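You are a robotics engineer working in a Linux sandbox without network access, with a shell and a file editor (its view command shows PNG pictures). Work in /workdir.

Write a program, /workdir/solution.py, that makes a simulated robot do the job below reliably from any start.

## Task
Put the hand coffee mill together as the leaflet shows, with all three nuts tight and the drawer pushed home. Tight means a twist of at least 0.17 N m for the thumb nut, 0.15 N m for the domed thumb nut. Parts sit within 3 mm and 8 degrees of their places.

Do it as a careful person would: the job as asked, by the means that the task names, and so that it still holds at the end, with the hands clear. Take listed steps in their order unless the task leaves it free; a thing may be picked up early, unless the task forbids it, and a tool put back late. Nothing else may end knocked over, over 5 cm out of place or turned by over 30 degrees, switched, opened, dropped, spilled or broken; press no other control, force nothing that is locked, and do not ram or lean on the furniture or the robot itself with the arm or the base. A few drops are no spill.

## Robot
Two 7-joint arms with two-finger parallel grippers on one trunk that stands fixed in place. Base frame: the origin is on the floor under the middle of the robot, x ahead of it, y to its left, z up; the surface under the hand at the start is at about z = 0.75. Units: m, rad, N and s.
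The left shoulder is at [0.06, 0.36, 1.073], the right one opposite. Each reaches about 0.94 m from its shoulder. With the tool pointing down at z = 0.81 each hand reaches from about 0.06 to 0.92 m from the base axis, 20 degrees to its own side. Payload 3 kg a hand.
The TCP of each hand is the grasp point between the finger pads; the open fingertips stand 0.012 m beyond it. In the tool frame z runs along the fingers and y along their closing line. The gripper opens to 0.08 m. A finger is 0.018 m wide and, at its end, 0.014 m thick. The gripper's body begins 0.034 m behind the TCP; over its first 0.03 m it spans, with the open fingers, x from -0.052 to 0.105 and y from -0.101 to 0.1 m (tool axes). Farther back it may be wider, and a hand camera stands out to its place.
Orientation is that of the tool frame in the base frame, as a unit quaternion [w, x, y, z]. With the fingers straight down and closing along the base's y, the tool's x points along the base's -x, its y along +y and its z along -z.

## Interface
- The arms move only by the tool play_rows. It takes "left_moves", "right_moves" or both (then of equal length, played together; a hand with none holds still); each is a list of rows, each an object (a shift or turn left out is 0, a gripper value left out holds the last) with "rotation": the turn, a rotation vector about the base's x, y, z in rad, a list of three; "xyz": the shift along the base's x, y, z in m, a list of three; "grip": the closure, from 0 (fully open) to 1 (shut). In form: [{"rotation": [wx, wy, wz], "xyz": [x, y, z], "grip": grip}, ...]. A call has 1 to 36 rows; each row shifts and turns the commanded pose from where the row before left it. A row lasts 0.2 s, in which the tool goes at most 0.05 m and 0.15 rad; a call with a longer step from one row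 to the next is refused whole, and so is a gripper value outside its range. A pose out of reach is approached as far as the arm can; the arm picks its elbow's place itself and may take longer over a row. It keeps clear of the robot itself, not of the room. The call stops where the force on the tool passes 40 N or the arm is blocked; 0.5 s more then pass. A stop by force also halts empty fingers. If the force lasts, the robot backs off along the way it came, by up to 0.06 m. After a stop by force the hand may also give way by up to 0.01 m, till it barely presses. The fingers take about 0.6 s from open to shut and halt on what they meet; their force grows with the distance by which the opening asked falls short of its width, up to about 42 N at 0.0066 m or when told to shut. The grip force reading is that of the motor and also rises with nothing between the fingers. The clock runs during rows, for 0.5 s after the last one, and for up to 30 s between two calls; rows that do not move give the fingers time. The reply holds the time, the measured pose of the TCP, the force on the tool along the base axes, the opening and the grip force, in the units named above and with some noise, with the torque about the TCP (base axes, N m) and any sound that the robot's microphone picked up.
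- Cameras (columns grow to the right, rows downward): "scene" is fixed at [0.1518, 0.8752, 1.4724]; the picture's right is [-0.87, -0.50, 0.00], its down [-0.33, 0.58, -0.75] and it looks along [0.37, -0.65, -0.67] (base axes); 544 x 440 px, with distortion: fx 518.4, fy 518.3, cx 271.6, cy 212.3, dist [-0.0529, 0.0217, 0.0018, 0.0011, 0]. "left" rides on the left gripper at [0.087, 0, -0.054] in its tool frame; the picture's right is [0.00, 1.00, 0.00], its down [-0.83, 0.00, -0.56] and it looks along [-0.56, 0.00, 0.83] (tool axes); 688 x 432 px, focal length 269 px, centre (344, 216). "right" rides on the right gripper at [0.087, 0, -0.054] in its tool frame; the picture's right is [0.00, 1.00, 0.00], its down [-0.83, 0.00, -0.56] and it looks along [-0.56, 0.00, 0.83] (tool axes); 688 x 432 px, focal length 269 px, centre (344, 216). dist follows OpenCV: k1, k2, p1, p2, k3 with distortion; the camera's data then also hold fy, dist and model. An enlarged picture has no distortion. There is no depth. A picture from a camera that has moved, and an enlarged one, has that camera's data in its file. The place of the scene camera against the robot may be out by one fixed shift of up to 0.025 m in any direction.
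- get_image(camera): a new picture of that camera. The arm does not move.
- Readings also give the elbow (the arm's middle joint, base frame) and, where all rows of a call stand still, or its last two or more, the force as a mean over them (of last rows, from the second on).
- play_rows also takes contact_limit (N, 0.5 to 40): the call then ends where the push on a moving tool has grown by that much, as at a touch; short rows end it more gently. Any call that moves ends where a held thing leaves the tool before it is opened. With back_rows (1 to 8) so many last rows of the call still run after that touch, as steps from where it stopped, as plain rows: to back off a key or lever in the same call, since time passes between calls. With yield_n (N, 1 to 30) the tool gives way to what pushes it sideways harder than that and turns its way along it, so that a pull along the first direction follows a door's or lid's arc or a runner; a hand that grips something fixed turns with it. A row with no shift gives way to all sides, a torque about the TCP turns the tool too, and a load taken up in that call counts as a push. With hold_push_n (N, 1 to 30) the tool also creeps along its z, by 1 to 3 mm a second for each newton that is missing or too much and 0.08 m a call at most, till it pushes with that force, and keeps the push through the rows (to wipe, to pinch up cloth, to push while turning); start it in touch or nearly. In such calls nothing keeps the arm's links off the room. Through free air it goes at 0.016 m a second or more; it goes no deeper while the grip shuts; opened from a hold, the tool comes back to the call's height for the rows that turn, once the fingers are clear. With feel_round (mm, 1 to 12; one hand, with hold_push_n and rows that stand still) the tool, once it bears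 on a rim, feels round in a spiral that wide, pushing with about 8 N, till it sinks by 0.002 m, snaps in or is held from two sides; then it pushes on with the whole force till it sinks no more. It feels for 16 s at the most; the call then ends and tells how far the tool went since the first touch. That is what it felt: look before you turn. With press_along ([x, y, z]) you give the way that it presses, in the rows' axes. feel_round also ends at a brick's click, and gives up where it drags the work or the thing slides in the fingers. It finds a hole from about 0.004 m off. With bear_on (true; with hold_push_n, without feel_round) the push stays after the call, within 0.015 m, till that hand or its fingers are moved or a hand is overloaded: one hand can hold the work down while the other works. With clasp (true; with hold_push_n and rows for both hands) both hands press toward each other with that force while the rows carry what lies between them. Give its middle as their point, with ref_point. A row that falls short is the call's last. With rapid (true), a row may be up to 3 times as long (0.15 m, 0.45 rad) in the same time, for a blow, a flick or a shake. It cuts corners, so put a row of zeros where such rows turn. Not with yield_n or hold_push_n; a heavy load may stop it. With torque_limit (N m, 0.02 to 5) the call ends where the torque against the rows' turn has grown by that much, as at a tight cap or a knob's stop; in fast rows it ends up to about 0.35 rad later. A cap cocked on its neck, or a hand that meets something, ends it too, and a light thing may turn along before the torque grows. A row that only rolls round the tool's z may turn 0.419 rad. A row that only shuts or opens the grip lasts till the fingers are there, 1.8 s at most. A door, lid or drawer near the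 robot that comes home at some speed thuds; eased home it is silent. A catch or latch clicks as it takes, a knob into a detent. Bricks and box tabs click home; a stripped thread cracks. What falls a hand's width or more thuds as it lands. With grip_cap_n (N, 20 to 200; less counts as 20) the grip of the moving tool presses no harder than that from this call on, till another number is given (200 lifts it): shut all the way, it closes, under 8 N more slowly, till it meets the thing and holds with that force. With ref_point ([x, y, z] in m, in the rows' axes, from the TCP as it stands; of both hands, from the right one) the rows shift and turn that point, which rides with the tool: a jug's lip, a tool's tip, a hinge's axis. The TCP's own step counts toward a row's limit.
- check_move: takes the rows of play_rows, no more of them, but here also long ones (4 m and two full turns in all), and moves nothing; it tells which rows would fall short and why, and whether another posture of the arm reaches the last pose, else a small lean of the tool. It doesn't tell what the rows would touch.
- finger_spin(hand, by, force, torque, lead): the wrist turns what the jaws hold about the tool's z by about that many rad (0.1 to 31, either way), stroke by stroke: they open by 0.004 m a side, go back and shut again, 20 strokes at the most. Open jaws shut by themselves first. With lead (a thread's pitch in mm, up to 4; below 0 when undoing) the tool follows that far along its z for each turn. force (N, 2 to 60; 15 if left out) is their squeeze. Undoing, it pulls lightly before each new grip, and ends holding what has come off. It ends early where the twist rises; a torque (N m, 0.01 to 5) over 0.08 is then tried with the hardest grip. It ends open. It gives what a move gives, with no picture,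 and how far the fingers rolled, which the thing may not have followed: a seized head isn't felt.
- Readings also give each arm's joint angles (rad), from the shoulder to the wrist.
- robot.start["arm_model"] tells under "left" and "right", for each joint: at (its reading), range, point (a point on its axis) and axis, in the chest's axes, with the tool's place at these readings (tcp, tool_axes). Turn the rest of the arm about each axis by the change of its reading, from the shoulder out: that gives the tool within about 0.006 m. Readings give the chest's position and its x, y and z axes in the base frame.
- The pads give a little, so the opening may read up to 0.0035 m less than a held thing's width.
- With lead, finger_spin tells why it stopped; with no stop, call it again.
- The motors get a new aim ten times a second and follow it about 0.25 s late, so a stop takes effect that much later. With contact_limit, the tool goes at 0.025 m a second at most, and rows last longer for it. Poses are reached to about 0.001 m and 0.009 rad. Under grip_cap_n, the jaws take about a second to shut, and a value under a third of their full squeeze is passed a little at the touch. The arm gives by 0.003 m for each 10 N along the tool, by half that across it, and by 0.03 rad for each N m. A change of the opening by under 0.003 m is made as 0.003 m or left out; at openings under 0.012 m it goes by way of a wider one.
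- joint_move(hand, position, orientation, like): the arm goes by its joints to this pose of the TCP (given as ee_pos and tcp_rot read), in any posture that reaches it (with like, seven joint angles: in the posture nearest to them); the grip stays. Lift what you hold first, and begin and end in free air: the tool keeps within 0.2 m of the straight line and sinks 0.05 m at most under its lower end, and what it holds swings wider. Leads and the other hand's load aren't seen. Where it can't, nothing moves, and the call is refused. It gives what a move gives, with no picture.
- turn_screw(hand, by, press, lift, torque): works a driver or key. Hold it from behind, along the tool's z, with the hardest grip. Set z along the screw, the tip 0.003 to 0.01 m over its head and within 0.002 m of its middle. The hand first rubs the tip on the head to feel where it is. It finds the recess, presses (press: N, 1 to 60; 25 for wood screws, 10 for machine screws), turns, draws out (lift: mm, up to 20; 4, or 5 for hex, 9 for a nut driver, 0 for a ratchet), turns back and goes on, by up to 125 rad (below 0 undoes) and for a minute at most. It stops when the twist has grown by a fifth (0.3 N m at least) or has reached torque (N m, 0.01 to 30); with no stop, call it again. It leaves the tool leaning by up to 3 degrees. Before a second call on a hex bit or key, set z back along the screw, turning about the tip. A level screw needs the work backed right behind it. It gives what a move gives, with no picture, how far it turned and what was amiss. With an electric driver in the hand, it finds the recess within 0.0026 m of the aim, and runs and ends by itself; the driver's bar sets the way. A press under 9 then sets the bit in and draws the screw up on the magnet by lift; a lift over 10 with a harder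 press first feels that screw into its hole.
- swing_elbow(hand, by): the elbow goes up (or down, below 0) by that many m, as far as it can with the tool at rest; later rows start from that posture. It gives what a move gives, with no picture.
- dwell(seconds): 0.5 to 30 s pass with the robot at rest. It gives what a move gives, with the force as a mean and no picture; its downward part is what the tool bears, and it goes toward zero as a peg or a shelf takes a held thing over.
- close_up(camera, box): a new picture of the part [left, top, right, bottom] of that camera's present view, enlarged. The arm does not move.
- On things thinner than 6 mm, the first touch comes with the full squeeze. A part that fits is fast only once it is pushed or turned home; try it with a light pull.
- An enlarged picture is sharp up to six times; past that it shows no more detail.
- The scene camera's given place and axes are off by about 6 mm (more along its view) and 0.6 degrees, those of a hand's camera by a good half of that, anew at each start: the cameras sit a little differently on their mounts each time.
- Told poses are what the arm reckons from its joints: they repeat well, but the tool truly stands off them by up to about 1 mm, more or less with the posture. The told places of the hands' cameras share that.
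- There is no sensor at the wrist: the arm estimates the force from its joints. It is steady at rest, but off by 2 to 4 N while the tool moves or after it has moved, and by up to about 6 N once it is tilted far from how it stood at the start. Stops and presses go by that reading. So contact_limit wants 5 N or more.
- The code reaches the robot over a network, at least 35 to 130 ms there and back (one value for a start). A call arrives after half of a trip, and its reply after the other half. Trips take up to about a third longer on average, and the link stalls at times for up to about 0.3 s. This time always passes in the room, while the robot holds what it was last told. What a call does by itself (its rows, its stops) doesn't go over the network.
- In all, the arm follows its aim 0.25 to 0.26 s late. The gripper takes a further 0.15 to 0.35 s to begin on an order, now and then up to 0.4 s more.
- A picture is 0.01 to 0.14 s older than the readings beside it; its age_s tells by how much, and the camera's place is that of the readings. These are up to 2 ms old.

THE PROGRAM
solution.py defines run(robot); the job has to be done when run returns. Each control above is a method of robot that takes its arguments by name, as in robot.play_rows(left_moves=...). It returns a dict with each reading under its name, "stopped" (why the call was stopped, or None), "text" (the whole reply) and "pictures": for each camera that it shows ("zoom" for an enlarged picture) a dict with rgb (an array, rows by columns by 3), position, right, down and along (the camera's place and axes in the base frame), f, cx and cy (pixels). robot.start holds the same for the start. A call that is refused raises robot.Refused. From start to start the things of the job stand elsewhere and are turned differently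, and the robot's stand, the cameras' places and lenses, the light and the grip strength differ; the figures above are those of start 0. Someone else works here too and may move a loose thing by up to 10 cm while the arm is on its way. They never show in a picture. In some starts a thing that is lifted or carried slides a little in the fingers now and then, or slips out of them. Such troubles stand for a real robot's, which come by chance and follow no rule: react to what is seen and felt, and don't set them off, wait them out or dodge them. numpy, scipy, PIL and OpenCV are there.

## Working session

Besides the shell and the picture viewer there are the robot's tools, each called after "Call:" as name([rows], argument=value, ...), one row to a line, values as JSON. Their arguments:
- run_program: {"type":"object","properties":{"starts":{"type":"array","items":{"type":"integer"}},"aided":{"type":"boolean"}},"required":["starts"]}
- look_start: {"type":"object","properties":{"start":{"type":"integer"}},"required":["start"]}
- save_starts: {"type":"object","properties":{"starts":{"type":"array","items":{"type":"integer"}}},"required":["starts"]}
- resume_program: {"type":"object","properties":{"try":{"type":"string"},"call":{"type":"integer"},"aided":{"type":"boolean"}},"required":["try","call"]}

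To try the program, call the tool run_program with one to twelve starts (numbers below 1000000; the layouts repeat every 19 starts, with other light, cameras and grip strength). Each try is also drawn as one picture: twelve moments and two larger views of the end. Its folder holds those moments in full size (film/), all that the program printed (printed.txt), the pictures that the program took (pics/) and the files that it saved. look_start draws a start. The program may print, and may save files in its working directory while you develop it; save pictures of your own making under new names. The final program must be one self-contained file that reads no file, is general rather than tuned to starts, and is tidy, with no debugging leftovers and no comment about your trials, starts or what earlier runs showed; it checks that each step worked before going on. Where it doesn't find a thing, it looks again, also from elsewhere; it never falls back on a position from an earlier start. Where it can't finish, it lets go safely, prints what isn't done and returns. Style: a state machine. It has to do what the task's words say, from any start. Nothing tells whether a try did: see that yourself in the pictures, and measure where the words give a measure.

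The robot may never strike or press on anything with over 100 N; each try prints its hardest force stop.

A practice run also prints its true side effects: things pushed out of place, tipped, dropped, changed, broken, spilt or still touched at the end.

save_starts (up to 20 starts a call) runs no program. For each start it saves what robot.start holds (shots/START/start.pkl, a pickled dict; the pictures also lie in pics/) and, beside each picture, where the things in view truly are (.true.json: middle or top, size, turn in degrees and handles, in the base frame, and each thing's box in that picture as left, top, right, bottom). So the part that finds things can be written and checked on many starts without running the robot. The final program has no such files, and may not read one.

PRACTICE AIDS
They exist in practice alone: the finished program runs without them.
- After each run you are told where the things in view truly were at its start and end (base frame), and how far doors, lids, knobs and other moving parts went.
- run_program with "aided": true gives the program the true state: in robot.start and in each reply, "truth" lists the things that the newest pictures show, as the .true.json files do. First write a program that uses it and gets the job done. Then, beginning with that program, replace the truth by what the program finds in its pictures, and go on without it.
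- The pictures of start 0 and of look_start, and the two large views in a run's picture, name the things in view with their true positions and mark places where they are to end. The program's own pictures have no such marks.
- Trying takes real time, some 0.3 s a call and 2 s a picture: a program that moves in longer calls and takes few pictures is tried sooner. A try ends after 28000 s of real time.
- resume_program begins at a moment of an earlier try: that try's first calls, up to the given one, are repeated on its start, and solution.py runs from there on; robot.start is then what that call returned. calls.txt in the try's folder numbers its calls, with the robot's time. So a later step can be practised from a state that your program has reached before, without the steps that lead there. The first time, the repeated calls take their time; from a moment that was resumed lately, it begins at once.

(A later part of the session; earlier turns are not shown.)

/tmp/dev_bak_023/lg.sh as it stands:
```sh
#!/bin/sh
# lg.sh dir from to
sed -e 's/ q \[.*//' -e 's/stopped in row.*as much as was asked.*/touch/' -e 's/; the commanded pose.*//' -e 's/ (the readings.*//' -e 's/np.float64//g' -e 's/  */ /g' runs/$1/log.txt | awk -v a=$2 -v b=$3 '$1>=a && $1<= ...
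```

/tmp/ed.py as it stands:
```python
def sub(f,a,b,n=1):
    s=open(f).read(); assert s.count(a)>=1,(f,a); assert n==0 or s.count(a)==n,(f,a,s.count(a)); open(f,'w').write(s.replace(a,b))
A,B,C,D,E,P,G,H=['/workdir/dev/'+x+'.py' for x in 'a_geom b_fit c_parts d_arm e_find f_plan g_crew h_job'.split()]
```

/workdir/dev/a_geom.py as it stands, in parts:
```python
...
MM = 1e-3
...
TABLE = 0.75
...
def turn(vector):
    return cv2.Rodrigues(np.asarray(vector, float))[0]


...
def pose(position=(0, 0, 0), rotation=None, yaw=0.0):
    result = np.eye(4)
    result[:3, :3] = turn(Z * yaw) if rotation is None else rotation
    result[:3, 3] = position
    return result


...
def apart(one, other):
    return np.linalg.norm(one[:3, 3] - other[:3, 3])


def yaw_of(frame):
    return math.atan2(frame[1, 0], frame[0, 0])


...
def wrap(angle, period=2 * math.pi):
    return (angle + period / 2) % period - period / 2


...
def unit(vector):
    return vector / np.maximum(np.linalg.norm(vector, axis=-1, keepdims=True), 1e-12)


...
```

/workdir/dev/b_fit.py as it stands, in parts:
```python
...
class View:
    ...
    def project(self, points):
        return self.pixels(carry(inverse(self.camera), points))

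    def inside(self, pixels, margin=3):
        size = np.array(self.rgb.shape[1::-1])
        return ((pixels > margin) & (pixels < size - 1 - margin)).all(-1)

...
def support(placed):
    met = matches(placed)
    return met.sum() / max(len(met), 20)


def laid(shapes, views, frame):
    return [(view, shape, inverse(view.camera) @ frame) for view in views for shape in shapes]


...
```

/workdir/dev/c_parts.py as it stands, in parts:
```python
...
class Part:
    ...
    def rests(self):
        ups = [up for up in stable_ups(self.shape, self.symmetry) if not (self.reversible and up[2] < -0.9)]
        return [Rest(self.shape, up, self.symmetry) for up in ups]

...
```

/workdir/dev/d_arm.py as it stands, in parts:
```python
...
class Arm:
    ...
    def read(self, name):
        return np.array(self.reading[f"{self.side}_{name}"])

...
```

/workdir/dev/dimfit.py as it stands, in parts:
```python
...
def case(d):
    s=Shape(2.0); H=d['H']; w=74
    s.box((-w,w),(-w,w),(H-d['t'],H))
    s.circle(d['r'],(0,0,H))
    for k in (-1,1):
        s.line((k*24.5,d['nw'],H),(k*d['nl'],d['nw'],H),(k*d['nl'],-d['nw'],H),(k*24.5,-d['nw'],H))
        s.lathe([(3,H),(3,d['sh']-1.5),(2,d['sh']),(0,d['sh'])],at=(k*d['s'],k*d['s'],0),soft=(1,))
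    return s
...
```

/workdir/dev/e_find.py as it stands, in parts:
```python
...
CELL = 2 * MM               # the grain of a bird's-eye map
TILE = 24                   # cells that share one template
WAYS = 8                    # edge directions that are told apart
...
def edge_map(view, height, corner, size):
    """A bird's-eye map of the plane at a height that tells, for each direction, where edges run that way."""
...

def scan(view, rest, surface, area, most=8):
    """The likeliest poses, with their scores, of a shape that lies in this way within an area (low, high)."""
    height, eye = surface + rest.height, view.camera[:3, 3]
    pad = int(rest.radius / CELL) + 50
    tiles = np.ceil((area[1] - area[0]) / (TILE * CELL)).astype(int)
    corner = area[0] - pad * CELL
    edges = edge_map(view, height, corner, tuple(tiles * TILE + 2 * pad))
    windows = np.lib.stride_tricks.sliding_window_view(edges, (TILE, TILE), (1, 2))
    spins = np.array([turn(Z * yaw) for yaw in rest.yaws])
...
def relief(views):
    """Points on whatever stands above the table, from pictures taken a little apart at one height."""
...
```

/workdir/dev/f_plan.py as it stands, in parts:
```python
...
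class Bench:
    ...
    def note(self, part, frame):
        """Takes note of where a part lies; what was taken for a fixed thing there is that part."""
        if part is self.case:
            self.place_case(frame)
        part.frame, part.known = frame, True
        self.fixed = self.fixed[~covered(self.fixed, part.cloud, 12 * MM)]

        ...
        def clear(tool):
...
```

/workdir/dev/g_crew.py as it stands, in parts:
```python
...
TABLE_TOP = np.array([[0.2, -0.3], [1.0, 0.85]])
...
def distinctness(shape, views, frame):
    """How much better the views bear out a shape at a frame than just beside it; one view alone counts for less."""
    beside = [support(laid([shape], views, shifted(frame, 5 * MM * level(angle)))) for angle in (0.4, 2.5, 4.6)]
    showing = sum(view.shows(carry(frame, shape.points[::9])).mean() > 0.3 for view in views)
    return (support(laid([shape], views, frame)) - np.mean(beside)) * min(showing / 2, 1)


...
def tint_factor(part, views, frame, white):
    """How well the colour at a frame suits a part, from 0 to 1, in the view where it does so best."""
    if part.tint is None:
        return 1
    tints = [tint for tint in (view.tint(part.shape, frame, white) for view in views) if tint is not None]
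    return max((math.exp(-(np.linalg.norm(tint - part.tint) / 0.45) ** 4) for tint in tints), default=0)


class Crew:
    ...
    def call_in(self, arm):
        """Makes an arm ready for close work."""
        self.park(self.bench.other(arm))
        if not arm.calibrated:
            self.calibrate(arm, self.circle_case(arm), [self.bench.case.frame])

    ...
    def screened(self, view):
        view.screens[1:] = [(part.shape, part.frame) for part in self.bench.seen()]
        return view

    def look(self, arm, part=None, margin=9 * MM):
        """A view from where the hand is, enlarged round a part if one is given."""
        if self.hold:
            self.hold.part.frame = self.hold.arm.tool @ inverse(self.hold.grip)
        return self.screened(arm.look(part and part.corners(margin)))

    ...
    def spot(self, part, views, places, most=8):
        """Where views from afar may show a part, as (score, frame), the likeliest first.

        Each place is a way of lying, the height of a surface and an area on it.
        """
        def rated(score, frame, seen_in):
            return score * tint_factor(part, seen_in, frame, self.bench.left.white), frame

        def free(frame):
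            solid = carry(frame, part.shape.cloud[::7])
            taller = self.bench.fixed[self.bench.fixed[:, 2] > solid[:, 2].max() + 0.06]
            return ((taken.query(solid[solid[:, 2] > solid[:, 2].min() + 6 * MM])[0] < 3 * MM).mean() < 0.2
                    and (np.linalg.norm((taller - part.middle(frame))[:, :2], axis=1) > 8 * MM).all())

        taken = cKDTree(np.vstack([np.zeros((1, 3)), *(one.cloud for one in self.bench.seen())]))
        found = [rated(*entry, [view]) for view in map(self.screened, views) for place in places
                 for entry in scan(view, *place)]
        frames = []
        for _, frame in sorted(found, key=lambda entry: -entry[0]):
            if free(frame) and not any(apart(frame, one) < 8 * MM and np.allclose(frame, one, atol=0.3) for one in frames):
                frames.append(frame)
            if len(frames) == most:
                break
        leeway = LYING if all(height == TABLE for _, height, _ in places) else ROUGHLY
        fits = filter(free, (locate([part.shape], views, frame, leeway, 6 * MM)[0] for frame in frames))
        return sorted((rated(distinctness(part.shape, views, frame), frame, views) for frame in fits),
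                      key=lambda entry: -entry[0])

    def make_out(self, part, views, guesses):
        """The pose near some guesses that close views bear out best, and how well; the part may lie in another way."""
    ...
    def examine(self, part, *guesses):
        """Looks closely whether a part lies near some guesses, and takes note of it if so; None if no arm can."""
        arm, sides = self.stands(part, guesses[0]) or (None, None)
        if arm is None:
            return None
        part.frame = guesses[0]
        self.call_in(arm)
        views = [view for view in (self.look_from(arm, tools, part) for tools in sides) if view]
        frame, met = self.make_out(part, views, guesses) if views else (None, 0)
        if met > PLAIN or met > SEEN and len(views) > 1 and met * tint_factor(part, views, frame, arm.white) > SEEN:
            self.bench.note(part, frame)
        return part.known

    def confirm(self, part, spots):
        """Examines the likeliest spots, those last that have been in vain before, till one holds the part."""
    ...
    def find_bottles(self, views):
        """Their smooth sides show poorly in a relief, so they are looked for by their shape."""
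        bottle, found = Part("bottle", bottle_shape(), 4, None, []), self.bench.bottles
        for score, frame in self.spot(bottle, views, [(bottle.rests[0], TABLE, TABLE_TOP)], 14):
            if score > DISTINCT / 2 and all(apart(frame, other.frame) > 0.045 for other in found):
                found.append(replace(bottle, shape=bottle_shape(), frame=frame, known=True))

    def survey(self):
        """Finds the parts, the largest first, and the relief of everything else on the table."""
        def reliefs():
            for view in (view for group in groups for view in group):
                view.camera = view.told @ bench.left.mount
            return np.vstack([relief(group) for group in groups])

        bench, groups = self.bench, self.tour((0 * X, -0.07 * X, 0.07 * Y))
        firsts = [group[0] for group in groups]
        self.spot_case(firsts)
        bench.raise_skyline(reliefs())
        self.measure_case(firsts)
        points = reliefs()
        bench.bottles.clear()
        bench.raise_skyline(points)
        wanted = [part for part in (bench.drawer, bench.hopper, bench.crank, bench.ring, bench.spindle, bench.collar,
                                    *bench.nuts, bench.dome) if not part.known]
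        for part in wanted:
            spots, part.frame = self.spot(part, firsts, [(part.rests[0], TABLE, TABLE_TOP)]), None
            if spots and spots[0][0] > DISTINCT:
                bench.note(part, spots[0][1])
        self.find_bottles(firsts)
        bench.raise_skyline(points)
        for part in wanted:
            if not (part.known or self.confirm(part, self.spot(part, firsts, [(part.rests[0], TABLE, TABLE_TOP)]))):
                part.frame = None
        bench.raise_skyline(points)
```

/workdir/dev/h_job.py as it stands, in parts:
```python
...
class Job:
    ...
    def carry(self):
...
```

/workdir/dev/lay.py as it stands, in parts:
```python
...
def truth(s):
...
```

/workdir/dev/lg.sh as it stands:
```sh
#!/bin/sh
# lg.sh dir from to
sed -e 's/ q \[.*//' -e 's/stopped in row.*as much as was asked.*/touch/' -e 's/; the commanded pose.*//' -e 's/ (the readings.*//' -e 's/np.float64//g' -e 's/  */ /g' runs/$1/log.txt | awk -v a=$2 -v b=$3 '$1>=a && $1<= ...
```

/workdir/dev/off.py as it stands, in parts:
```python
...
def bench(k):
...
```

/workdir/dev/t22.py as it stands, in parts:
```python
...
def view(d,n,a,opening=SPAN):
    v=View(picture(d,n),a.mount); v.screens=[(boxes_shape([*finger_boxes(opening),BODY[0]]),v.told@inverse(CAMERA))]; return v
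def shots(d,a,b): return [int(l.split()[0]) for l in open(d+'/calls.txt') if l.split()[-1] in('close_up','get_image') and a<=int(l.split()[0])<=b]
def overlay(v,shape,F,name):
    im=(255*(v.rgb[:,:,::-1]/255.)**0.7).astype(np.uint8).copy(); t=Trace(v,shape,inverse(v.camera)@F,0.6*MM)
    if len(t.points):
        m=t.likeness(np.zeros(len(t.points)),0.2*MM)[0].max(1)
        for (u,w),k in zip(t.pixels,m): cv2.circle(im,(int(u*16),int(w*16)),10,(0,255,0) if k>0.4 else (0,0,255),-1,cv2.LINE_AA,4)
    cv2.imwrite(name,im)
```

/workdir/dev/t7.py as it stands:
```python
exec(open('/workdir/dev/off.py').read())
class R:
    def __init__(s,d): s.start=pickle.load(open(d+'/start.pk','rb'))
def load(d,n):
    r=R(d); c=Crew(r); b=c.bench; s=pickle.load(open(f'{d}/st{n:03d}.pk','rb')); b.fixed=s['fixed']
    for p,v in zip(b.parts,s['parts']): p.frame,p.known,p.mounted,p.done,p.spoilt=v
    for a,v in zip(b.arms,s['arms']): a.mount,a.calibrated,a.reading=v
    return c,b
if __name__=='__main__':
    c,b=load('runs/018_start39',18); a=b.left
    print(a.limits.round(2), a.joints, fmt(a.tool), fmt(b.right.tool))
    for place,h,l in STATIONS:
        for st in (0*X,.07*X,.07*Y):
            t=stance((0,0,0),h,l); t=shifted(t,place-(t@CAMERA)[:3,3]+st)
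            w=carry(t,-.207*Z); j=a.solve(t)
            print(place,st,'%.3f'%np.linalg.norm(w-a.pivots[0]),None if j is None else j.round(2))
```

```bash
cd /workdir && cat > /tmp/e1.py <<'E'
exec(open('/tmp/ed.py').read())
sub(G,'''        part.frame = guesses[0]
        self.call_in(arm)
''','''        self.call_in(arm)
        last, part.frame = part.frame, guesses[0]
''')
sub(G,'''        frame, met = self.make_out(part, views, guesses) if views else (None, 0)
''','''        frame, met = self.make_out(part, views, guesses) if views else (None, 0)
        part.frame = last
''')
sub(G,'''            if not (part.known or self.confirm(part, self.spot(part, firsts, [(part.rests[0], TABLE, TABLE_TOP)]))):
                part.frame = None
''','''            if not part.known:
                self.confirm(part, self.spot(part, firsts, [(part.rests[0], TABLE, TABLE_TOP)]))
''')
E
python3 /tmp/e1.py; sh dev/lg.sh 031_start89 0 280 230 | grep -E "spindle|SURVEY|FIND" | head -30; cat dev/t22.py
```

```text
 0.0 c0 SURVEY case
 74.5 c46 spot spindle 0.08 [733.7 74.8 749.4] y-0.0 t0.0 | 0.08 [587.8 221.9 749.6] y0.0 t0.0 | 0.07 [987.4 -281.2 750.0] y0.0 t0.0 tint [[-0.06, 0.11], [-0.01, 0.03]]
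 74.5 c46 spot spindle 0.08 [733.7 74.9 749.3] y-0.0 t0.0 | 0.08 [587.8 221.9 749.6] y0.0 t0.0 | 0.07 [987.4 -281.2 750.0] y0.0 t0.0 tint [[-0.05, 0.11], [-0.01, 0.03]]
 74.5 c46 FIND spindle
 131.9 c60 spot spindle 0.14 [823.2 501.5 766.7] y-89.9 t97.7 | 0.11 [832.1 368.0 767.2] y-178.1 t97.6 | 0.10 [579.7 116.3 768.6] y85.9 t97.7 tint [[-0.0, 0.01], [0.04, 0.01]]
 131.9 c60 spot spindle 0.14 [622.7 295.7 866.9] y-90.1 t94.4 | 0.12 [618.4 295.2 888.2] y-90.4 t94.5 | 0.09 [742.3 299.5 866.5] y-86.1 t93.5 tint [[0.26, 0.06], [0.3, -0.01]]
 156.6 c65 spot spindle 0.18 [817.6 378.6 767.1] y86.1 t99.6 | 0.15 [805.0 572.5 768.3] y-85.4 t97.2 | 0.15 [933.4 525.9 770.1] y-155.3 t101.9 tint [[0.03, -0.01], [0.02, 0.01]]
 156.6 c65 make_out d000 spindle met 0.32 [823.2 501.5 766.7] y-89.9 t97.7 -> [816.6 501.1 763.8] y-169.8 t93.9
 165.7 c69 spot spindle 0.07 [566.7 296.2 865.5] y3.5 t95.7 | 0.05 [702.9 278.2 867.4] y171.6 t98.4 | 0.02 [639.2 278.0 965.4] y-180.0 t177.7 tint [[0.29, -0.22], [0.3, -0.15]]
 165.7 c69 make_out d001 spindle met 0.30 [622.7 295.7 866.9] y-90.1 t94.4 -> [567.8 299.3 860.4] y84.5 t91.7
 165.7 c69 SETBACK the spindle is nowhere to be seen
 165.7 c69 RECOVER spindle
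 165.7 c69 PLAN spindle
 165.7 c69 FIND spindle
 189.4 c81 spot spindle 0.15 [819.9 500.8 766.2] y-87.3 t97.8 | 0.15 [821.5 232.2 768.3] y88.2 t97.6 | 0.12 [577.3 115.9 767.9] y84.0 t97.7 tint [[0.01, 0.02], [0.01, 0.03]]
 189.4 c81 spot spindle 0.17 [578.6 117.8 852.7] y3.1 t96.7 | 0.16 [583.5 113.7 868.2] y3.5 t97.6 | 0.11 [735.2 332.3 871.0] y-86.5 t93.4 tint [[-0.06, 0.13], [-0.03, 0.05]]
 210.8 c85 spot spindle 0.11 [578.8 113.2 850.8] y11.0 t101.5 | 0.11 [592.2 146.8 851.7] y-3.6 t101.7 | 0.10 [727.5 127.0 854.0] y179.3 t102.9 tint [[0.16, 0.03], [-0.04, 0.04]]
 210.8 c85 make_out d002 spindle met 0.23 [578.6 117.8 852.7] y3.1 t96.7 -> [732.3 154.7 840.5] y-173.4 t104.0
 220.6 c89 spot spindle 0.07 [813.1 362.9 766.5] y-84.1 t97.4 | 0.07 [810.7 285.0 869.2] y-179.9 t175.9 | 0.03 [826.9 398.6 768.8] y-92.0 t95.6 tint [[0.04, -0.0], [0.04, -0.01]]
 220.6 c89 make_out d003 spindle met 0.29 [821.5 232.2 768.3] y88.2 t97.6 -> [817.8 278.9 870.5] y179.5 t178.8
 229.4 c93 spot spindle 0.12 [691.4 122.4 869.5] y-179.9 t99.5 | 0.06 [694.1 179.1 871.0] y-78.9 t99.3 | 0.05 [609.5 107.4 866.4] y85.2 t93.2 tint [[0.15, 0.05], [-0.04, 0.04]]
 229.4 c93 make_out d004 spindle met 0.28 [583.5 113.7 868.2] y3.5 t97.6 -> [692.2 124.7 855.6] y76.2 t85.8
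 229.4 c93 SETBACK the spindle is nowhere to be seen
 229.4 c93 RECOVER spindle
 229.4 c93 PLAN spindle
 229.4 c93 FIND spindle
 256.3 c107 spot spindle 0.34 [677.4 533.4 750.9] y-0.0 t0.0 | 0.15 [822.9 501.3 766.7] y-89.6 t97.7 | 0.15 [821.1 402.3 768.6] y-88.1 t97.6 tint [[0.16, 0.03], [0.18, -0.13]]
 256.3 c107 spot spindle 0.09 [610.2 286.5 895.6] y-85.9 t100.6 | 0.09 [618.6 290.5 870.3] y-86.2 t98.5 | 0.09 [635.7 291.8 855.3] y-91.5 t92.6 tint [[0.19, 0.12], [0.34, -0.01]]
 278.8 c111 make_out d005 spindle met 0.66 [677.4 533.4 750.9] y-0.0 t0.0 -> [677.0 533.8 749.8] y0.0 t0.2
 278.8 c111 PLAN spindle
__name__='x'
exec(open('/workdir/dev/t7.py').read())
import json,glob,re
def picture(d,n):
    C=[int(l.split()[0]) for l in open(d+'/calls.txt') if l.split()[-1] in('close_up','get_image')]; P=sorted(glob.glob(d+'/pics/*.png'),key=lambda f:int(f.split('/')[-1].split('_')[0]))[3:]
    f=P[C.index(n)]; p=json.load(open(f[:-3]+'json')); p['rgb']=cv2.imread(f)[:,:,::-1]; return p
def view(d,n,a,opening=SPAN):
    v=View(picture(d,n),a.mount); v.screens=[(boxes_shape([*finger_boxes(opening),BODY[0]]),v.told@inverse(CAMERA))]; return v
def shots(d,a,b): return [int(l.split()[0]) for l in open(d+'/calls.txt') if l.split()[-1] in('close_up','get_image') and a<=int(l.split()[0])<=b]
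def overlay(v,shape,F,name):
    im=(255*(v.rgb[:,:,::-1]/255.)**0.7).astype(np.uint8).copy(); t=Trace(v,shape,inverse(v.camera)@F,0.6*MM)
    if len(t.points):
        m=t.likeness(np.zeros(len(t.points)),0.2*MM)[0].max(1)
        for (u,w),k in zip(t.pixels,m): cv2.circle(im,(int(u*16),int(w*16)),10,(0,255,0) if k>0.4 else (0,0,255),-1,cv2.LINE_AA,4)
    cv2.imwrite(name,im)
```

```bash
cd /workdir && sed -n 70,159p dev/e_find.py; cat dev/t7.py; cat > dev/t26.py <<'E'
__name__='x'; exec(open('/workdir/dev/t22.py').read())
d='/workdir/runs/031_start89'
c,b=load(d,46)
F=pose((.6775,.5335,TABLE)); sp=b.spindle
C=shots(d,0,40); print(C)
ims=[]
for n in C[:18:3]:
    v=view(d,n,b.left); px=v.project(carry(F,[[0,0,0],[0,0,.117]]))
    r=scan(c.screened(v),sp.rests[0],TABLE,TABLE_TOP); 
    print(n,px.round().tolist(),'supp %.2f'%support(laid([sp.shape],[v],F)),[(round(s,2),round(apart(f,F)/MM)) for s,f in r], 'tf %.2f'%tint_factor(sp,[v],F,b.left.white))
    if v.inside(px).all():
        overlay(v,sp.shape,F,'/tmp/o%d.png'%n); im=cv2.imread('/tmp/o%d.png'%n); u,w=px.mean(0).astype(int); im=cv2.copyMakeBorder(im,70,70,70,70,0)[w:w+140,u:u+140]; ims.append(cv2.resize(im,None,fx=3,fy=3))
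cv2.imwrite('/tmp/m.png',np.hstack(ims))
E
OMP_NUM_THREADS=1 python3 dev/t26.py
```

```text
    """The likeliest poses, with their scores, of a shape that lies in this way within an area (low, high)."""
    height, eye = surface + rest.height, view.camera[:3, 3]
    pad = int(rest.radius / CELL) + 50
    tiles = np.ceil((area[1] - area[0]) / (TILE * CELL)).astype(int)
    corner = area[0] - pad * CELL
    edges = edge_map(view, height, corner, tuple(tiles * TILE + 2 * pad))
    windows = np.lib.stride_tricks.sliding_window_view(edges, (TILE, TILE), (1, 2))
    spins = np.array([turn(Z * yaw) for yaw in rest.yaws])
    found = []
    for tile in np.ndindex(*tiles):
        middle = np.array([*area[0] + (np.array(tile) + 0.5) * TILE * CELL, surface])
        if not view.inside(view.project(middle + Z * rest.height), -20):
            continue
        sight = eye - middle
        slant, side = math.acos(unit(sight)[2]), math.atan2(sight[1], sight[0])
        looks = np.array([rest.look(slant, side - yaw) for yaw in rest.yaws]) @ spins.transpose(0, 2, 1)[:, None]
        rays = np.stack([looks[:, 0], looks[:, 0] + looks[:, 1] * MM]) - sight
        spots = eye[:2] + rays[..., :2] * (height - eye[2]) / rays[..., 2:]
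        run = spots[1] - spots[0]
        way = np.round(np.arctan2(run[..., 1], run[..., 0]) * WAYS / math.pi).astype(int) % WAYS
        cells = np.clip(np.round((spots[0] - corner) / CELL - TILE / 2), 0, np.array(windows.shape[1:3]) - 1).astype(int)
        scores = windows[way, cells[..., 0], cells[..., 1]].sum(1, dtype=np.int16)
        k, *cell = np.unravel_index(scores.argmax(), scores.shape)
        place = middle + np.array([*(np.array(cell) - TILE / 2) * CELL, 0])
        found.append((scores.max() / (100 * way.shape[1]), pose(place, spins[k]) @ rest.frame, place))
    best = []
    for entry in sorted(found, key=lambda entry: -entry[0]):
        if len(best) < most and all(np.linalg.norm(entry[2] - other[2]) > 10 * MM for other in best):
            best.append(entry)
    return [entry[:2] for entry in best]


def relief(views):
    """Points on whatever stands above the table, from pictures taken a little apart at one height."""
    def local_mean(values):
        return cv2.blur(values, (5, 5))

    first = views[0]
    images = [view.reduced(0) / cv2.GaussianBlur(view.reduced(0) + 0.02, (0, 0), 5) for view in views]
    images = [image * view.unmasked[..., None] for view, image in zip(views, images)]
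    power = local_mean(((images[0] - local_mean(images[0])) ** 2).sum(2)) + 1e-3
    lens = np.array([[first.f, 0, first.centre[0]], [0, first.f, first.centre[1]], [0, 0, 1]])
    rays, eye = first.camera[:3, :3] @ np.linalg.inv(lens), first.camera[:3, 3]
    drops = 1 / np.arange(1 / (eye[2] - TABLE + 0.03), 1 / (eye[2] - TABLE - 0.28), 0.035)

    def warped(view, image, drop):
        warp = lens @ view.camera[:3, :3].T @ (rays - np.outer(eye - view.camera[:3, 3], rays[2]) / drop)
        return cv2.warpPerspective(image, warp, power.shape[::-1], flags=cv2.WARP_INVERSE_MAP | cv2.INTER_LINEAR)

    costs = np.zeros((len(drops), *power.shape), np.uint8)
    for layer, drop in zip(costs, drops):
        misfit = sum((warped(view, image, drop) - images[0]) ** 2 for view, image in zip(views[1:], images[1:]))
        layer[:] = np.minimum(60 * local_mean(cv2.transform(misfit, np.ones((1, 3)))) / power, 255)
    open_below = cv2.erode(np.min([warped(view, view.unmasked, eye[2] - TABLE) for view in views], 0), np.ones((5, 5)))
    best, least = costs.argmin(0), costs.min(0)
    for near in range(-4, 5):
        np.put_along_axis(costs, np.clip(best + near, 0, len(drops) - 1)[None], 255, 0)
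    sure = (costs.min(0) > 2.0 * least + 6) & (least < 60) & (open_below > 0)
    best = cv2.filterSpeckles(np.where(sure, best, -9).astype(np.int16), -9, 50, 1)[0]
    rows, columns = np.nonzero(best >= 0)
    pixels = np.stack([columns, rows, np.ones(len(rows))], 1)
    nearness, flat = 1 / drops[best[rows, columns]], 1 / (eye[2] - TABLE)
    bias = np.zeros(3)
    for band in (0.1, 0.06, 0.04, 0.03):
        table = np.abs(nearness - flat - pixels @ bias) < band
        bias = np.linalg.lstsq(pixels[table], nearness[table] - flat, rcond=None)[0]
    ways = pixels @ rays.T
    points = eye - ways / (ways[:, 2] * (nearness - pixels @ bias))[:, None]
    return points[points[:, 2] > TABLE + 0.011]


def skyline(points):
    """A cloud over the tops and down the sides of whatever the points lie on."""
    gap, low, size = 6 * MM, np.array([0.1, -0.7]), (170, 280)
    cells = np.round((points[:, :2] - low) / gap).astype(int)
    within = ((cells >= 0) & (cells < size)).all(1)
    tops, counts = np.zeros(size, np.float32), np.zeros(size)
    np.maximum.at(tops, tuple(cells[within].T), points[within, 2] - TABLE)
    np.add.at(counts, tuple(cells[within].T), 1)
    tops = cv2.morphologyEx(tops * (counts > 5), cv2.MORPH_CLOSE, np.ones((7, 7)))
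    count, islands = cv2.connectedComponents(cv2.dilate((tops > 0).astype(np.uint8), np.ones((3, 3))))
    cores = cv2.erode(tops, np.ones((3, 3))) > 0
    tops[np.bincount(islands[cores], minlength=count)[islands] == 0] = 0
    summits = (tops > 0.07) & (tops > cv2.dilate(tops, np.ones((11, 11))) - 0.015)
    tops[summits] += 0.035              # a clear top, such as a bottle's neck, does not show in the pictures
    feet, cloud = cv2.erode(tops, np.ones((3, 3))), []
    for under in np.arange(0, 0.34, 2 * gap):
        cells = np.argwhere((tops > 0) & (tops - under >= feet))
        cloud.append(np.column_stack([low + gap * cells, TABLE + tops[tuple(cells.T)] - under]))
    return np.vstack(cloud)
exec(open('/workdir/dev/off.py').read())
class R:
    def __init__(s,d): s.start=pickle.load(open(d+'/start.pk','rb'))
def load(d,n):
    r=R(d); c=Crew(r); b=c.bench; s=pickle.load(open(f'{d}/st{n:03d}.pk','rb')); b.fixed=s['fixed']
    for p,v in zip(b.parts,s['parts']): p.frame,p.known,p.mounted,p.done,p.spoilt=v
    for a,v in zip(b.arms,s['arms']): a.mount,a.calibrated,a.reading=v
    return c,b
if __name__=='__main__':
    c,b=load('runs/018_start39',18); a=b.left
    print(a.limits.round(2), a.joints, fmt(a.tool), fmt(b.right.tool))
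    for place,h,l in STATIONS:
        for st in (0*X,.07*X,.07*Y):
            t=stance((0,0,0),h,l); t=shifted(t,place-(t@CAMERA)[:3,3]+st)
            w=carry(t,-.207*Z); j=a.solve(t)
            print(place,st,'%.3f'%np.linalg.norm(w-a.pivots[0]),None if j is None else j.round(2))
[4, 6, 8, 10, 12, 14, 16, 18, 20, 22, 24, 26, 28, 30, 32, 34, 36, 38, 40]
4 [[333.0, 279.0], [330.0, 313.0]] supp 0.56 [(np.float64(0.32), 324), (np.float64(0.29), 163), (np.float64(0.29), 2), (np.float64(0.26), 88), (np.float64(0.25), 307), (np.float64(0.25), 219), (np.float64(0.24), 489), (np.float64(0.24), 142)] tf 0.99
10 [[493.0, 279.0], [543.0, 313.0]] supp 0.50 [(np.float64(0.43), 356), (np.float64(0.32), 281), (np.float64(0.29), 371), (np.float64(0.28), 546), (np.float64(0.27), 713), (np.float64(0.26), 120), (np.float64(0.26), 486), (np.float64(0.25), 208)] tf 0.99
16 [[651.0, 281.0], [752.0, 314.0]] supp 0.51 [(np.float64(0.37), 264), (np.float64(0.37), 243), (np.float64(0.3), 216), (np.float64(0.3), 696), (np.float64(0.28), 836), (np.float64(0.28), 405), (np.float64(0.27), 128), (np.float64(0.27), 540)] tf 1.00
22 [[18.0, 242.0], [-98.0, 252.0]] supp 0.39 [(np.float64(0.35), 209), (np.float64(0.35), 371), (np.float64(0.32), 501), (np.float64(0.3), 871), (np.float64(0.3), 363), (np.float64(0.29), 308), (np.float64(0.29), 171), (np.float64(0.29), 230)] tf 0.99
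28 [[185.0, 213.0], [129.0, 212.0]] supp 0.62 [(np.float64(0.34), 459), (np.float64(0.31), 366), (np.float64(0.3), 178), (np.float64(0.3), 205), (np.float64(0.29), 268), (np.float64(0.29), 356), (np.float64(0.29), 440), (np.float64(0.28), 596)] tf 0.98
34 [[335.0, 262.0], [332.0, 277.0]] supp 0.44 [(np.float64(0.34), 343), (np.float64(0.3), 341), (np.float64(0.3), 381), (np.float64(0.29), 422), (np.float64(0.29), 324), (np.float64(0.29), 5), (np.float64(0.29), 126), (np.float64(0.29), 285)] tf 0.99
```

View /tmp/m.png

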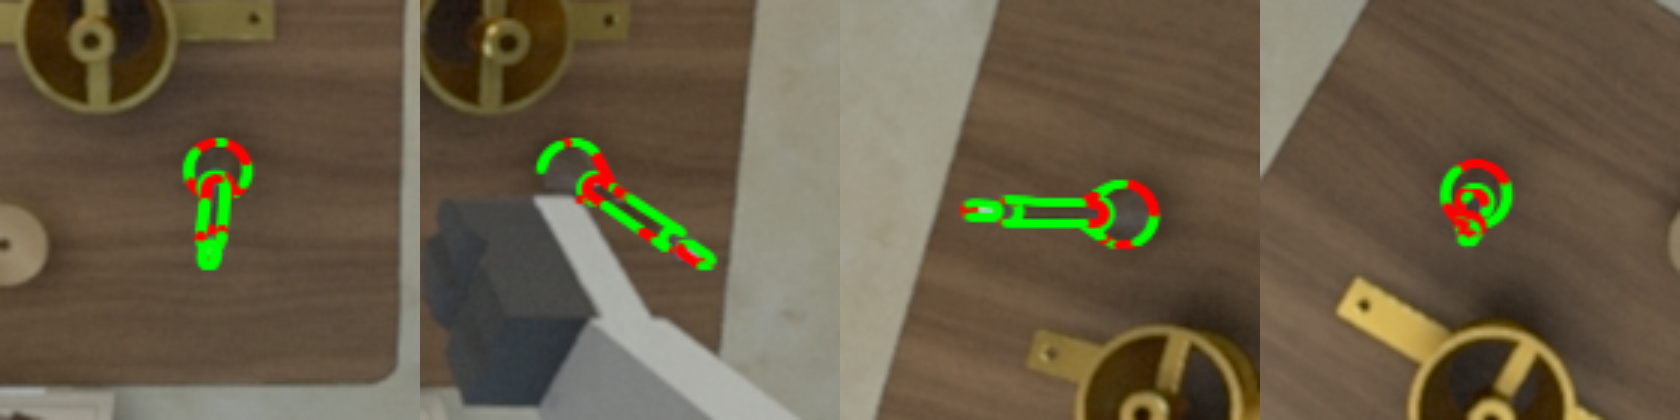

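```bash
cd /workdir && cp dev/e_find.py /tmp/e_find_old.py && cp dev/g_crew.py /tmp/g_crew_old.py && cat > dev/t27.py <<'E'
__name__='x'; exec(open('/workdir/dev/t22.py').read())
import os
if os.environ.get('OLD'):
    exec(open('/tmp/e_find_old.py').read()); exec(open('/tmp/g_crew_old.py').read())
for d in sys.argv[1:]:
    d='/workdir/runs/'+d; n=sorted(int(f[-6:-3]) for f in glob.glob(d+'/st[0-9]*.pk'))[0]
    c,b=load(d,n); k=int(d.split('start')[1])%19
    T=[t for t in lay.truth(k) if t['name'] in NM]
    V=[view(d,m,b.left) for m in shots(d,0,40)[:18:3]]
    b.fixed=b.fixed[:0]
    for p in b.parts[1:]: p.known=False
    out=[]; t0=time.time()
    for p,nm in((b.drawer,'drawer'),(b.hopper,'hopper'),(b.crank,'crank'),(b.ring,'ring'),(b.spindle,'spindle'),(b.collar,'collar'),(b.nuts[0],'nut'),(b.nuts[1],'nut'),(b.dome,'dome')):
        r=c.spot(p,V,[(p.rests[0],TABLE,TABLE_TOP)]); F=[tp(t) for t in T if NM[t['name']]==nm]
        ok=[i for i,(s,f) in enumerate(r) if any(apart(f,g)<.008 for g in F)]; bad=[s for i,(s,f) in enumerate(r) if i not in ok]
        out.append('%s %s/%.2f'%(nm[:3],'%.2f'%r[ok[0]][0] if ok else 'MISS',max(bad,default=0)))
        if ok: b.note(p,r[ok[0]][1])
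    print(d[-11:],' '.join(out),'%.0fs'%(time.time()-t0),flush=True)
E
cat > /tmp/e1.py <<'E'
exec(open('/tmp/ed.py').read())
s=open(E).read(); a=s.index("def scan("); b=s.index("def relief(")
s=s[:a]+'''def scan(views, rest, surface, area, most=14):
    """The likeliest poses, with their scores, of a shape that lies in this way within an area (low, high)."""
    height, pad = surface + rest.height, int(rest.radius / CELL) + 50
    tiles = np.ceil((area[1] - area[0]) / (TILE * CELL)).astype(int)
    corner, spins = area[0] - pad * CELL, np.array([turn(Z * yaw) for yaw in rest.yaws])
    maps = [edge_map(view, height, corner, tuple(tiles * TILE + 2 * pad)) for view in views]
    maps = [np.lib.stride_tricks.sliding_window_view(edges, (TILE, TILE), (1, 2)) for edges in maps]

    def likeness(eye, windows, middle):
        """How well one view bears the shape out, for each of its turns and each cell of a tile."""
        sight = eye - middle
        slant, side = math.acos(unit(sight)[2]), math.atan2(sight[1], sight[0])
        looks = np.array([rest.look(slant, side - yaw) for yaw in rest.yaws]) @ spins.transpose(0, 2, 1)[:, None]
        rays = np.stack([looks[:, 0], looks[:, 0] + looks[:, 1] * MM]) - sight
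        spots = eye[:2] + rays[..., :2] * (height - eye[2]) / rays[..., 2:]
        run = spots[1] - spots[0]
        way = np.round(np.arctan2(run[..., 1], run[..., 0]) * WAYS / math.pi).astype(int) % WAYS
        cells = np.clip(np.round((spots[0] - corner) / CELL - TILE / 2), 0, np.array(windows.shape[1:3]) - 1).astype(int)
        return windows[way, cells[..., 0], cells[..., 1]].sum(1, dtype=np.int16).clip(0) / (100 * way.shape[1])

    found = []
    for tile in np.ndindex(*tiles):
        middle = np.array([*area[0] + (np.array(tile) + 0.5) * TILE * CELL, surface])
        scores = sum(likeness(view.camera[:3, 3], windows, middle) ** 2 for view, windows in zip(views, maps)
                     if view.inside(view.project(middle + Z * rest.height), -20))
        if np.any(scores):
            k, *cell = np.unravel_index(scores.argmax(), scores.shape)
            place = middle + np.array([*(np.array(cell) - TILE / 2) * CELL, 0])
            found.append((math.sqrt(scores.max()), pose(place, spins[k]) @ rest.frame))
    return sorted(found, key=lambda entry: -entry[0])[:most]


'''+s[b:]
open(E,'w').write(s)
sub(G,'''        def rated(score, frame, seen_in):
            return score * tint_factor(part, seen_in, frame, self.bench.left.white), frame
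''','''        def rated(score, frame):
            return score * tint_factor(part, views, frame, self.bench.left.white), frame
''')
sub(G,'''        found = [rated(*entry, [view]) for view in map(self.screened, views) for place in places
                 for entry in scan(view, *place)]
        frames = []
        for _, frame in sorted(found, key=lambda entry: -entry[0]):
            if free(frame) and not any(''','''        views = [self.screened(view) for view in views]
        found, frames = [rated(*entry) for place in places for entry in scan(views, *place) if free(entry[1])], []
        for _, frame in sorted(found, key=lambda entry: -entry[0]):
            if not any(''')
sub(G,'''        return sorted((rated(distinctness(part.shape, views, frame), frame, views) for frame in fits),
                      key=lambda entry: -entry[0])''','''        return sorted((rated(distinctness(part.shape, views, frame), frame) for frame in fits), key=lambda entry: -entry[0])''')
E
python3 /tmp/e1.py; export OMP_NUM_THREADS=1; L="031_start89 031_start81 031_start82 031_start83 031_start84 031_start85 031_start86 031_start87 031_start88 031_start90 031_start91 031_start92"; (OLD=1 python3 dev/t27.py $L > /tmp/a.txt 2>&1 & python3 dev/t27.py $L > /tmp/b.txt 2>&1; wait); cat /tmp/a.txt; echo; cat /tmp/b.txt
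```

```text
031_start89 dra 0.35/0.17 hop 0.28/0.03 cra 0.45/0.14 rin 0.29/0.06 spi MISS/0.08 col 0.45/0.02 nut 0.48/0.10 nut 0.43/0.10 dom 0.27/0.23 38s
031_start81 dra 0.49/0.31 hop 0.34/0.00 cra 0.43/0.14 rin 0.33/0.06 spi 0.33/0.08 col 0.45/0.06 nut 0.49/0.11 nut 0.46/0.11 dom 0.39/0.23 39s
031_start82 dra 0.44/0.19 hop 0.35/0.05 cra 0.47/0.18 rin 0.35/0.06 spi 0.30/0.09 col 0.46/0.01 nut 0.49/0.09 nut 0.47/0.09 dom 0.46/0.15 39s
031_start83 dra 0.38/0.11 hop 0.31/0.00 cra 0.48/0.13 rin 0.34/0.06 spi 0.40/0.11 col 0.44/0.00 nut 0.45/0.15 nut 0.45/0.15 dom 0.22/0.16 38s
031_start84 dra 0.41/0.21 hop 0.35/0.00 cra 0.47/0.17 rin 0.34/0.05 spi 0.30/0.09 col 0.48/0.06 nut 0.51/0.08 nut 0.34/0.08 dom 0.24/0.26 35s
031_start85 dra 0.45/0.23 hop 0.34/0.07 cra 0.48/0.20 rin 0.34/0.05 spi 0.29/0.07 col 0.45/0.01 nut 0.54/0.12 nut 0.47/0.12 dom 0.41/0.15 35s
031_start86 dra 0.41/0.20 hop 0.26/0.00 cra 0.54/0.16 rin 0.26/0.05 spi 0.37/0.07 col 0.45/0.01 nut 0.49/0.10 nut 0.42/0.10 dom 0.34/0.18 38s
031_start87 dra 0.32/0.18 hop 0.25/0.00 cra 0.41/0.17 rin 0.22/0.07 spi 0.43/0.11 col 0.38/0.00 nut 0.47/0.14 nut 0.46/0.14 dom 0.24/0.09 39s
031_start88 dra 0.32/0.20 hop 0.27/0.02 cra 0.44/0.18 rin 0.30/0.05 spi 0.26/0.07 col 0.34/0.00 nut 0.48/0.13 nut 0.44/0.13 dom 0.24/0.14 38s
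031_start90 dra 0.43/0.19 hop 0.29/0.08 cra 0.49/0.11 rin 0.32/0.06 spi 0.33/0.08 col 0.40/0.01 nut 0.50/0.09 nut 0.47/0.09 dom 0.38/0.26 35s
031_start91 dra 0.45/0.31 hop 0.33/0.02 cra 0.52/0.16 rin 0.37/0.09 spi 0.29/0.11 col 0.48/0.02 nut 0.50/0.12 nut 0.46/0.12 dom 0.34/0.16 37s
031_start92 dra 0.40/0.17 hop 0.32/0.06 cra 0.54/0.15 rin 0.33/0.09 spi 0.44/0.08 col 0.47/0.02 nut 0.51/0.09 nut 0.51/0.09 dom 0.33/0.25 37s

031_start89 dra 0.35/0.17 hop 0.28/0.03 cra 0.45/0.17 rin 0.29/0.05 spi 0.33/0.05 col 0.45/0.03 nut 0.48/0.09 nut 0.43/0.09 dom 0.27/0.18 39s
031_start81 dra 0.49/0.31 hop 0.34/0.02 cra 0.43/0.12 rin 0.32/0.07 spi 0.33/0.08 col 0.45/0.00 nut 0.49/0.13 nut 0.46/0.13 dom 0.39/0.11 38s
031_start82 dra 0.44/0.19 hop 0.35/0.05 cra 0.47/0.13 rin 0.35/0.05 spi 0.30/0.09 col 0.46/0.02 nut 0.49/0.09 nut 0.47/0.09 dom 0.46/0.10 38s
031_start83 dra 0.38/0.17 hop 0.31/0.02 cra 0.48/0.17 rin 0.34/0.07 spi 0.40/0.11 col 0.44/0.01 nut 0.45/0.15 nut 0.44/0.15 dom 0.22/0.15 38s
031_start84 dra 0.41/0.21 hop 0.35/0.11 cra 0.47/0.17 rin 0.34/0.05 spi 0.30/0.07 col 0.48/0.00 nut 0.51/0.05 nut 0.34/0.05 dom 0.24/0.15 34s
031_start85 dra 0.45/0.23 hop 0.34/0.03 cra 0.48/0.20 rin 0.34/0.05 spi 0.29/0.07 col 0.45/0.05 nut 0.54/0.11 nut 0.47/0.11 dom 0.41/0.11 33s
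031_start86 dra 0.41/0.20 hop 0.26/0.00 cra 0.54/0.16 rin 0.26/0.05 spi 0.37/0.08 col 0.45/0.00 nut 0.49/0.03 nut 0.42/0.03 dom 0.34/0.12 38s
031_start87 dra 0.32/0.18 hop 0.25/0.00 cra 0.41/0.17 rin 0.22/0.07 spi 0.43/0.11 col 0.38/0.00 nut 0.47/0.03 nut 0.46/0.03 dom 0.24/0.12 37s
031_start88 dra 0.32/0.20 hop 0.27/0.00 cra 0.44/0.18 rin 0.30/0.06 spi 0.26/0.06 col 0.34/0.00 nut 0.48/0.06 nut 0.44/0.06 dom 0.24/0.12 38s
031_start90 dra 0.43/0.19 hop 0.29/0.02 cra 0.49/0.15 rin 0.32/0.07 spi 0.33/0.11 col 0.40/0.00 nut 0.50/0.01 nut 0.47/0.01 dom 0.38/0.26 34s
031_start91 dra 0.45/0.28 hop 0.33/0.01 cra 0.52/0.16 rin 0.37/0.08 spi 0.29/0.14 col 0.48/0.01 nut 0.50/0.06 nut 0.46/0.06 dom 0.34/0.15 35s
031_start92 dra 0.40/0.17 hop 0.32/0.00 cra 0.54/0.18 rin 0.33/0.09 spi 0.44/0.06 col 0.47/0.00 nut 0.51/0.09 nut 0.51/0.09 dom 0.33/0.17 37s
```

```bash
cd /workdir && cat > dev/t28.py <<'E'
__name__='x'; exec(open('/workdir/dev/t22.py').read())
for d in sys.argv[1:]:
    d='/workdir/runs/'+d; n=sorted(int(f[-6:-3]) for f in glob.glob(d+'/st[0-9]*.pk'))[0]
    c,b=load(d,n); F=b.case.frame; mount=b.left.mount; known=[p.known for p in b.parts]
    V=[view(d,m,b.left) for m in shots(d,0,40)[:18:3]]
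    b.fixed=b.fixed[:0]
    c.find_bottles(V); bs=[(o.frame[:2,3]/MM).round().tolist() for o in b.bottles]; b.bottles.clear()
    b.left.mount=np.eye(4); V=[view(d,m,b.left) for m in shots(d,0,40)[:18:3]]
    for p in b.parts: p.known=False
    r=c.spot(b.case,V,[(b.case.rests[0],TABLE,TABLE_TOP)],5)
    print(d[-11:],'%.1f'%(np.linalg.norm(mount[:3,3])/MM),[('%.2f'%s,round(apart(f,F)/MM),round(math.degrees(wrap(yaw_of(f)-yaw_of(F),math.pi/2)))) for s,f in r],bs,flush=True)
E
export OMP_NUM_THREADS=1; (python3 dev/t28.py 031_start8{1,2,3,4,5,6} 030_start79 > /tmp/a.txt 2>&1 & python3 dev/t28.py 031_start8{7,8,9} 031_start9{0,1,2} 030_start80 > /tmp/b.txt 2>&1; wait); cat /tmp/a.txt /tmp/b.txt | tr -d "' "
```

```text
031_start818.1[(0.13,7,-1),(0.06,14,-1),(0.02,208,23),(-0.00,56,5),(-0.01,188,31)][[508.0,-191.0],[669.0,-195.0],[579.0,-113.0]]
031_start828.8[(0.06,37,-1),(0.06,8,2),(0.06,162,7),(0.03,11,-1),(0.01,113,11)][[717.0,-249.0],[557.0,-243.0],[626.0,-168.0]]
031_start834.0[(0.11,2,0),(0.05,56,-1),(0.04,45,0),(0.04,33,-2),(0.04,157,1)][[667.0,-199.0],[507.0,-193.0],[576.0,-116.0],[792.0,577.0]]
031_start842.6[(0.30,4,0),(0.26,4,0),(0.08,49,0),(0.03,149,-1),(0.02,149,-9)][[508.0,-193.0],[579.0,-116.0],[670.0,-193.0]]
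031_start857.3[(0.19,7,0),(0.14,7,1),(0.08,20,0),(0.08,225,1),(0.03,175,-1)][[558.0,-244.0],[718.0,-249.0],[628.0,-168.0],[771.0,247.0]]
031_start863.9[(0.32,3,0),(0.12,9,0),(0.07,228,24),(0.05,288,25),(0.05,46,-3)][[669.0,-199.0],[508.0,-192.0],[578.0,-115.0]]
030_start794.4[(0.15,4,0),(0.10,13,0),(0.09,35,-1),(0.08,18,0),(0.04,156,-4)][[557.0,-245.0],[717.0,-250.0],[626.0,-169.0]]
031_start873.8[(0.27,2,0),(0.11,22,0),(0.05,40,2),(0.03,277,38),(0.02,239,34)][[558.0,-243.0],[718.0,-250.0],[627.0,-168.0]]
031_start888.9[(0.06,10,-1),(0.04,6,-2),(0.02,153,1),(0.02,10,7),(0.00,158,2)][[558.0,-245.0],[719.0,-250.0],[628.0,-168.0]]
031_start893.4[(0.17,4,-1),(0.10,16,0),(0.08,33,0),(0.07,158,0),(0.03,15,-2)][[559.0,-242.0],[719.0,-248.0],[628.0,-167.0],[713.0,167.0]]
031_start902.5[(0.14,4,0),(0.06,53,2),(0.05,43,-2),(0.04,19,-1),(0.04,52,2)][[627.0,-66.0],[557.0,-142.0],[718.0,-148.0]]
031_start911.3[(0.31,3,0),(0.13,17,0),(0.08,391,-10),(0.05,440,-10),(0.05,448,-9)][[607.0,-194.0],[767.0,-199.0],[677.0,-117.0]]
031_start923.5[(0.16,1,0),(0.12,39,0),(0.06,210,15),(0.05,53,2),(0.03,161,15)][[508.0,-192.0],[578.0,-114.0],[669.0,-192.0]]
030_start804.2[(0.18,1,0),(0.05,20,0),(0.05,38,2),(0.05,46,-3),(0.03,201,33)][[559.0,-241.0],[720.0,-246.0],[628.0,-165.0]]
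```

```bash
cd /workdir && sh dev/lg.sh 031_start87 0 5000 200 | grep -a -B32 "does not go home" | grep -v "case met" | cut -c1-170 | tail -24; echo; sh dev/lg.sh 031_start89 0 5000 200 | grep -a -B32 -A14 "does not go home" | grep -v "case met" | cut -c1-170 | tail -32
```

```text
 410.8 c256 TIGHTEN second thumb nut
 414.6 c259 fit d073 sight second met 0.80 d [-0.1 -0.1 0.5] [0.1 0.2 0. ] rel [-58.1 -58.2 98.0] y35.5 t0.2
 417.2 c261 feel short -0.8 F [-0.8, -0.6, 1.1] side [-0.3 -0.4 -0.8]
 430.9 c267 fit d075 sight second met 0.77 d [-0.2 -0.3 -0.8] [-0.1 0.1 0. ] rel [-58.1 -58.4 97.2] y35.4 t0.2
 444.2 c273 fit d077 sight second met 0.78 d [-0.3 -0.2 -0.9] [-0.1 0.1 -0. ] rel [-58.2 -58.4 96.3] y35.0 t0.2
 457.7 c279 fit d079 sight second met 0.79 d [-0.2 -0.2 -1.1] [-0.1 0.1 0. ] rel [-58.1 -58.4 95.3] y34.9 t0.2
 471.3 c285 fit d081 sight second met 0.79 d [-0.3 -0.2 -0.7] [-0.1 0.1 -0. ] rel [-58.2 -58.4 94.6] y34.8 t0.2
 484.8 c291 fit d083 sight second met 0.79 d [-0.2 -0.2 -1. ] [-0.1 0.1 -0. ] rel [-58.2 -58.4 93.6] y35.4 t0.2
 498.2 c297 fit d085 sight second met 0.78 d [-0.3 -0.2 -0.8] [-0.1 0. -0. ] rel [-58.2 -58.4 92.7] y35.4 t0.2
 511.9 c303 fit d087 sight second met 0.78 d [-0.3 -0.1 -0.9] [0. 0.1 0. ] rel [-58.2 -58.4 91.8] y35.4 t0.1
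 525.5 c309 fit d089 sight second met 0.78 d [-0.2 -0.2 0.1] [-0. 0.1 0. ] rel [-58.1 -58.4 91.9] y35.5 t0.1
 539.5 c315 fit d091 sight second met 0.78 d [-0.2 -0.2 -0. ] [-0.1 0.1 0. ] rel [-58.2 -58.4 91.9] y35.7 t0.2
 557.8 c319 call finger_spin 15.6s None 0.698
 572.8 c326 fit d093 sight second met 0.78 d [-0.2 -0.2 0. ] [-0. 0.1 -0. ] rel [-58.2 -58.4 91.9] y35.9 t0.1
 582.1 c330 call finger_spin 6.7s None 0.698
 597.5 c337 fit d095 sight second met 0.78 d [-0.2 -0.2 -0.1] [-0.1 0.1 -0. ] rel [-58.2 -58.4 91.9] y36.0 t0.2
 607.0 c341 call finger_spin 6.7s None 0.698
 621.8 c348 fit d097 sight second met 0.79 d [-0.2 -0.2 -0. ] [-0.1 0.1 -0. ] rel [-58.1 -58.4 91.8] y36.3 t0.1
 640.6 c352 call finger_spin 16.1s None 0.698
 641.8 c353 SETBACK the second thumb nut does not go home

 743.3 c371 fit d084 sight second met 0.79 d [-0.2 0.1 -0.2] [ 0.1 -0.1 0. ] rel [-58.2 -58.3 97.6] y87.3 t0.1
 745.8 c373 feel short 0.1 F [0.7, -1.2, 0.8] side [ 0.2 -0.3 0.1]
 758.7 c379 fit d086 sight second met 0.83 d [-0.3 0. -0.9] [-0. 0.1 -0. ] rel [-58.1 -58.4 96.6] y87.6 t0.1
 772.3 c385 fit d088 sight second met 0.82 d [-0.3 0.1 -0.9] [-0.1 0.1 -0. ] rel [-58.2 -58.4 95.7] y87.9 t0.2
 785.6 c391 fit d090 sight second met 0.82 d [-0.4 0.5 -0.8] [-0.2 0. -0. ] rel [-58.7 -58.5 94.9] y88.0 t0.3
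 799.1 c397 fit d092 sight second met 0.80 d [-0.4 0.2 -1.1] [-0.1 0. -0. ] rel [-58.3 -58.5 93.8] y88.1 t0.1
 813.8 c403 fit d094 sight second met 0.82 d [-0.3 -0.1 -0.7] [-0. 0.1 -0. ] rel [-58.0 -58.4 93.2] y88.3 t0.1
 827.5 c409 fit d096 sight second met 0.81 d [-0.3 0.1 -1. ] [-0.1 0. -0. ] rel [-58.2 -58.4 92.2] y88.7 t0.1
 840.6 c415 fit d098 sight second met 0.83 d [-0.3 0.3 -0.8] [-0.1 0. -0. ] rel [-58.4 -58.4 91.5] y88.9 t0.2
 854.3 c421 fit d100 sight second met 0.81 d [-0.2 -0.1 -0.3] [-0. 0. -0.] rel [-58.0 -58.3 91.2] y89.4 t0.1
 863.9 c425 call finger_spin 6.7s None 0.698
 878.5 c432 fit d102 sight second met 0.82 d [-0.3 0. 0.2] [-0. 0. -0.] rel [-58.1 -58.4 91.4] y89.5 t0.1
 887.5 c436 call finger_spin 6.1s None 0.698
 903.3 c443 fit d104 sight second met 0.82 d [-0.3 0.2 0.1] [-0.1 0. -0. ] rel [-58.3 -58.4 91.5] y90.1 t0.1
 912.8 c447 call finger_spin 6.8s None 0.698
 927.5 c454 fit d106 sight second met 0.83 d [-0.3 0.1 -0. ] [-0.1 0. -0. ] rel [-58.2 -58.4 91.4] y90.2 t0.2
 937.1 c458 call finger_spin 6.7s None 0.698
 951.9 c465 fit d108 sight second met 0.84 d [-0.1 -0.1 -0.2] [-0. 0.1 0. ] rel [-58.0 -58.2 91.3] y90.4 t0.1
 960.7 c469 call finger_spin 6.1s None 0.698
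 962.5 c470 SETBACK the second thumb nut does not go home
 962.5 c470 RECOVER second thumb nut
 963.7 c471 PLAN second thumb nut
 963.7 c471 TIGHTEN second thumb nut
 965.5 c474 fit d110 sight second met 0.79 d [-0.3 0.1 0.3] [-0. -0.1 -0. ] rel [-58.2 -58.4 91.6] y90.8 t0.2
 968.2 c476 feel short -0.9 F [0.8, 0.3, -0.2] side [ 0.2 0.3 -1. ]
 981.6 c482 fit d112 sight second met 0.83 d [-0.2 0.4 0.1] [-0.1 0.1 -0. ] rel [-58.5 -58.3 91.6] y91.0 t0.2
 991.0 c486 call finger_spin 6.7s None 0.698
1004.4 c491 fit d114 sight second met 0.84 d [-0.3 0.1 -0.3] [-0. 0. -0.] rel [-58.2 -58.4 91.3] y91.3 t0.1
1019.8 c495 call finger_spin 12.7s the twist at the wrist rose to the torque asked for 0.017
1021.8 c497 PLAN second thumb nut
1021.8 c497 move left collar at [538.5 297.3 750.6] y0.0 t0.0 h1.8>0.2 lean 0.55>0.55 fit cpu 1.6
```

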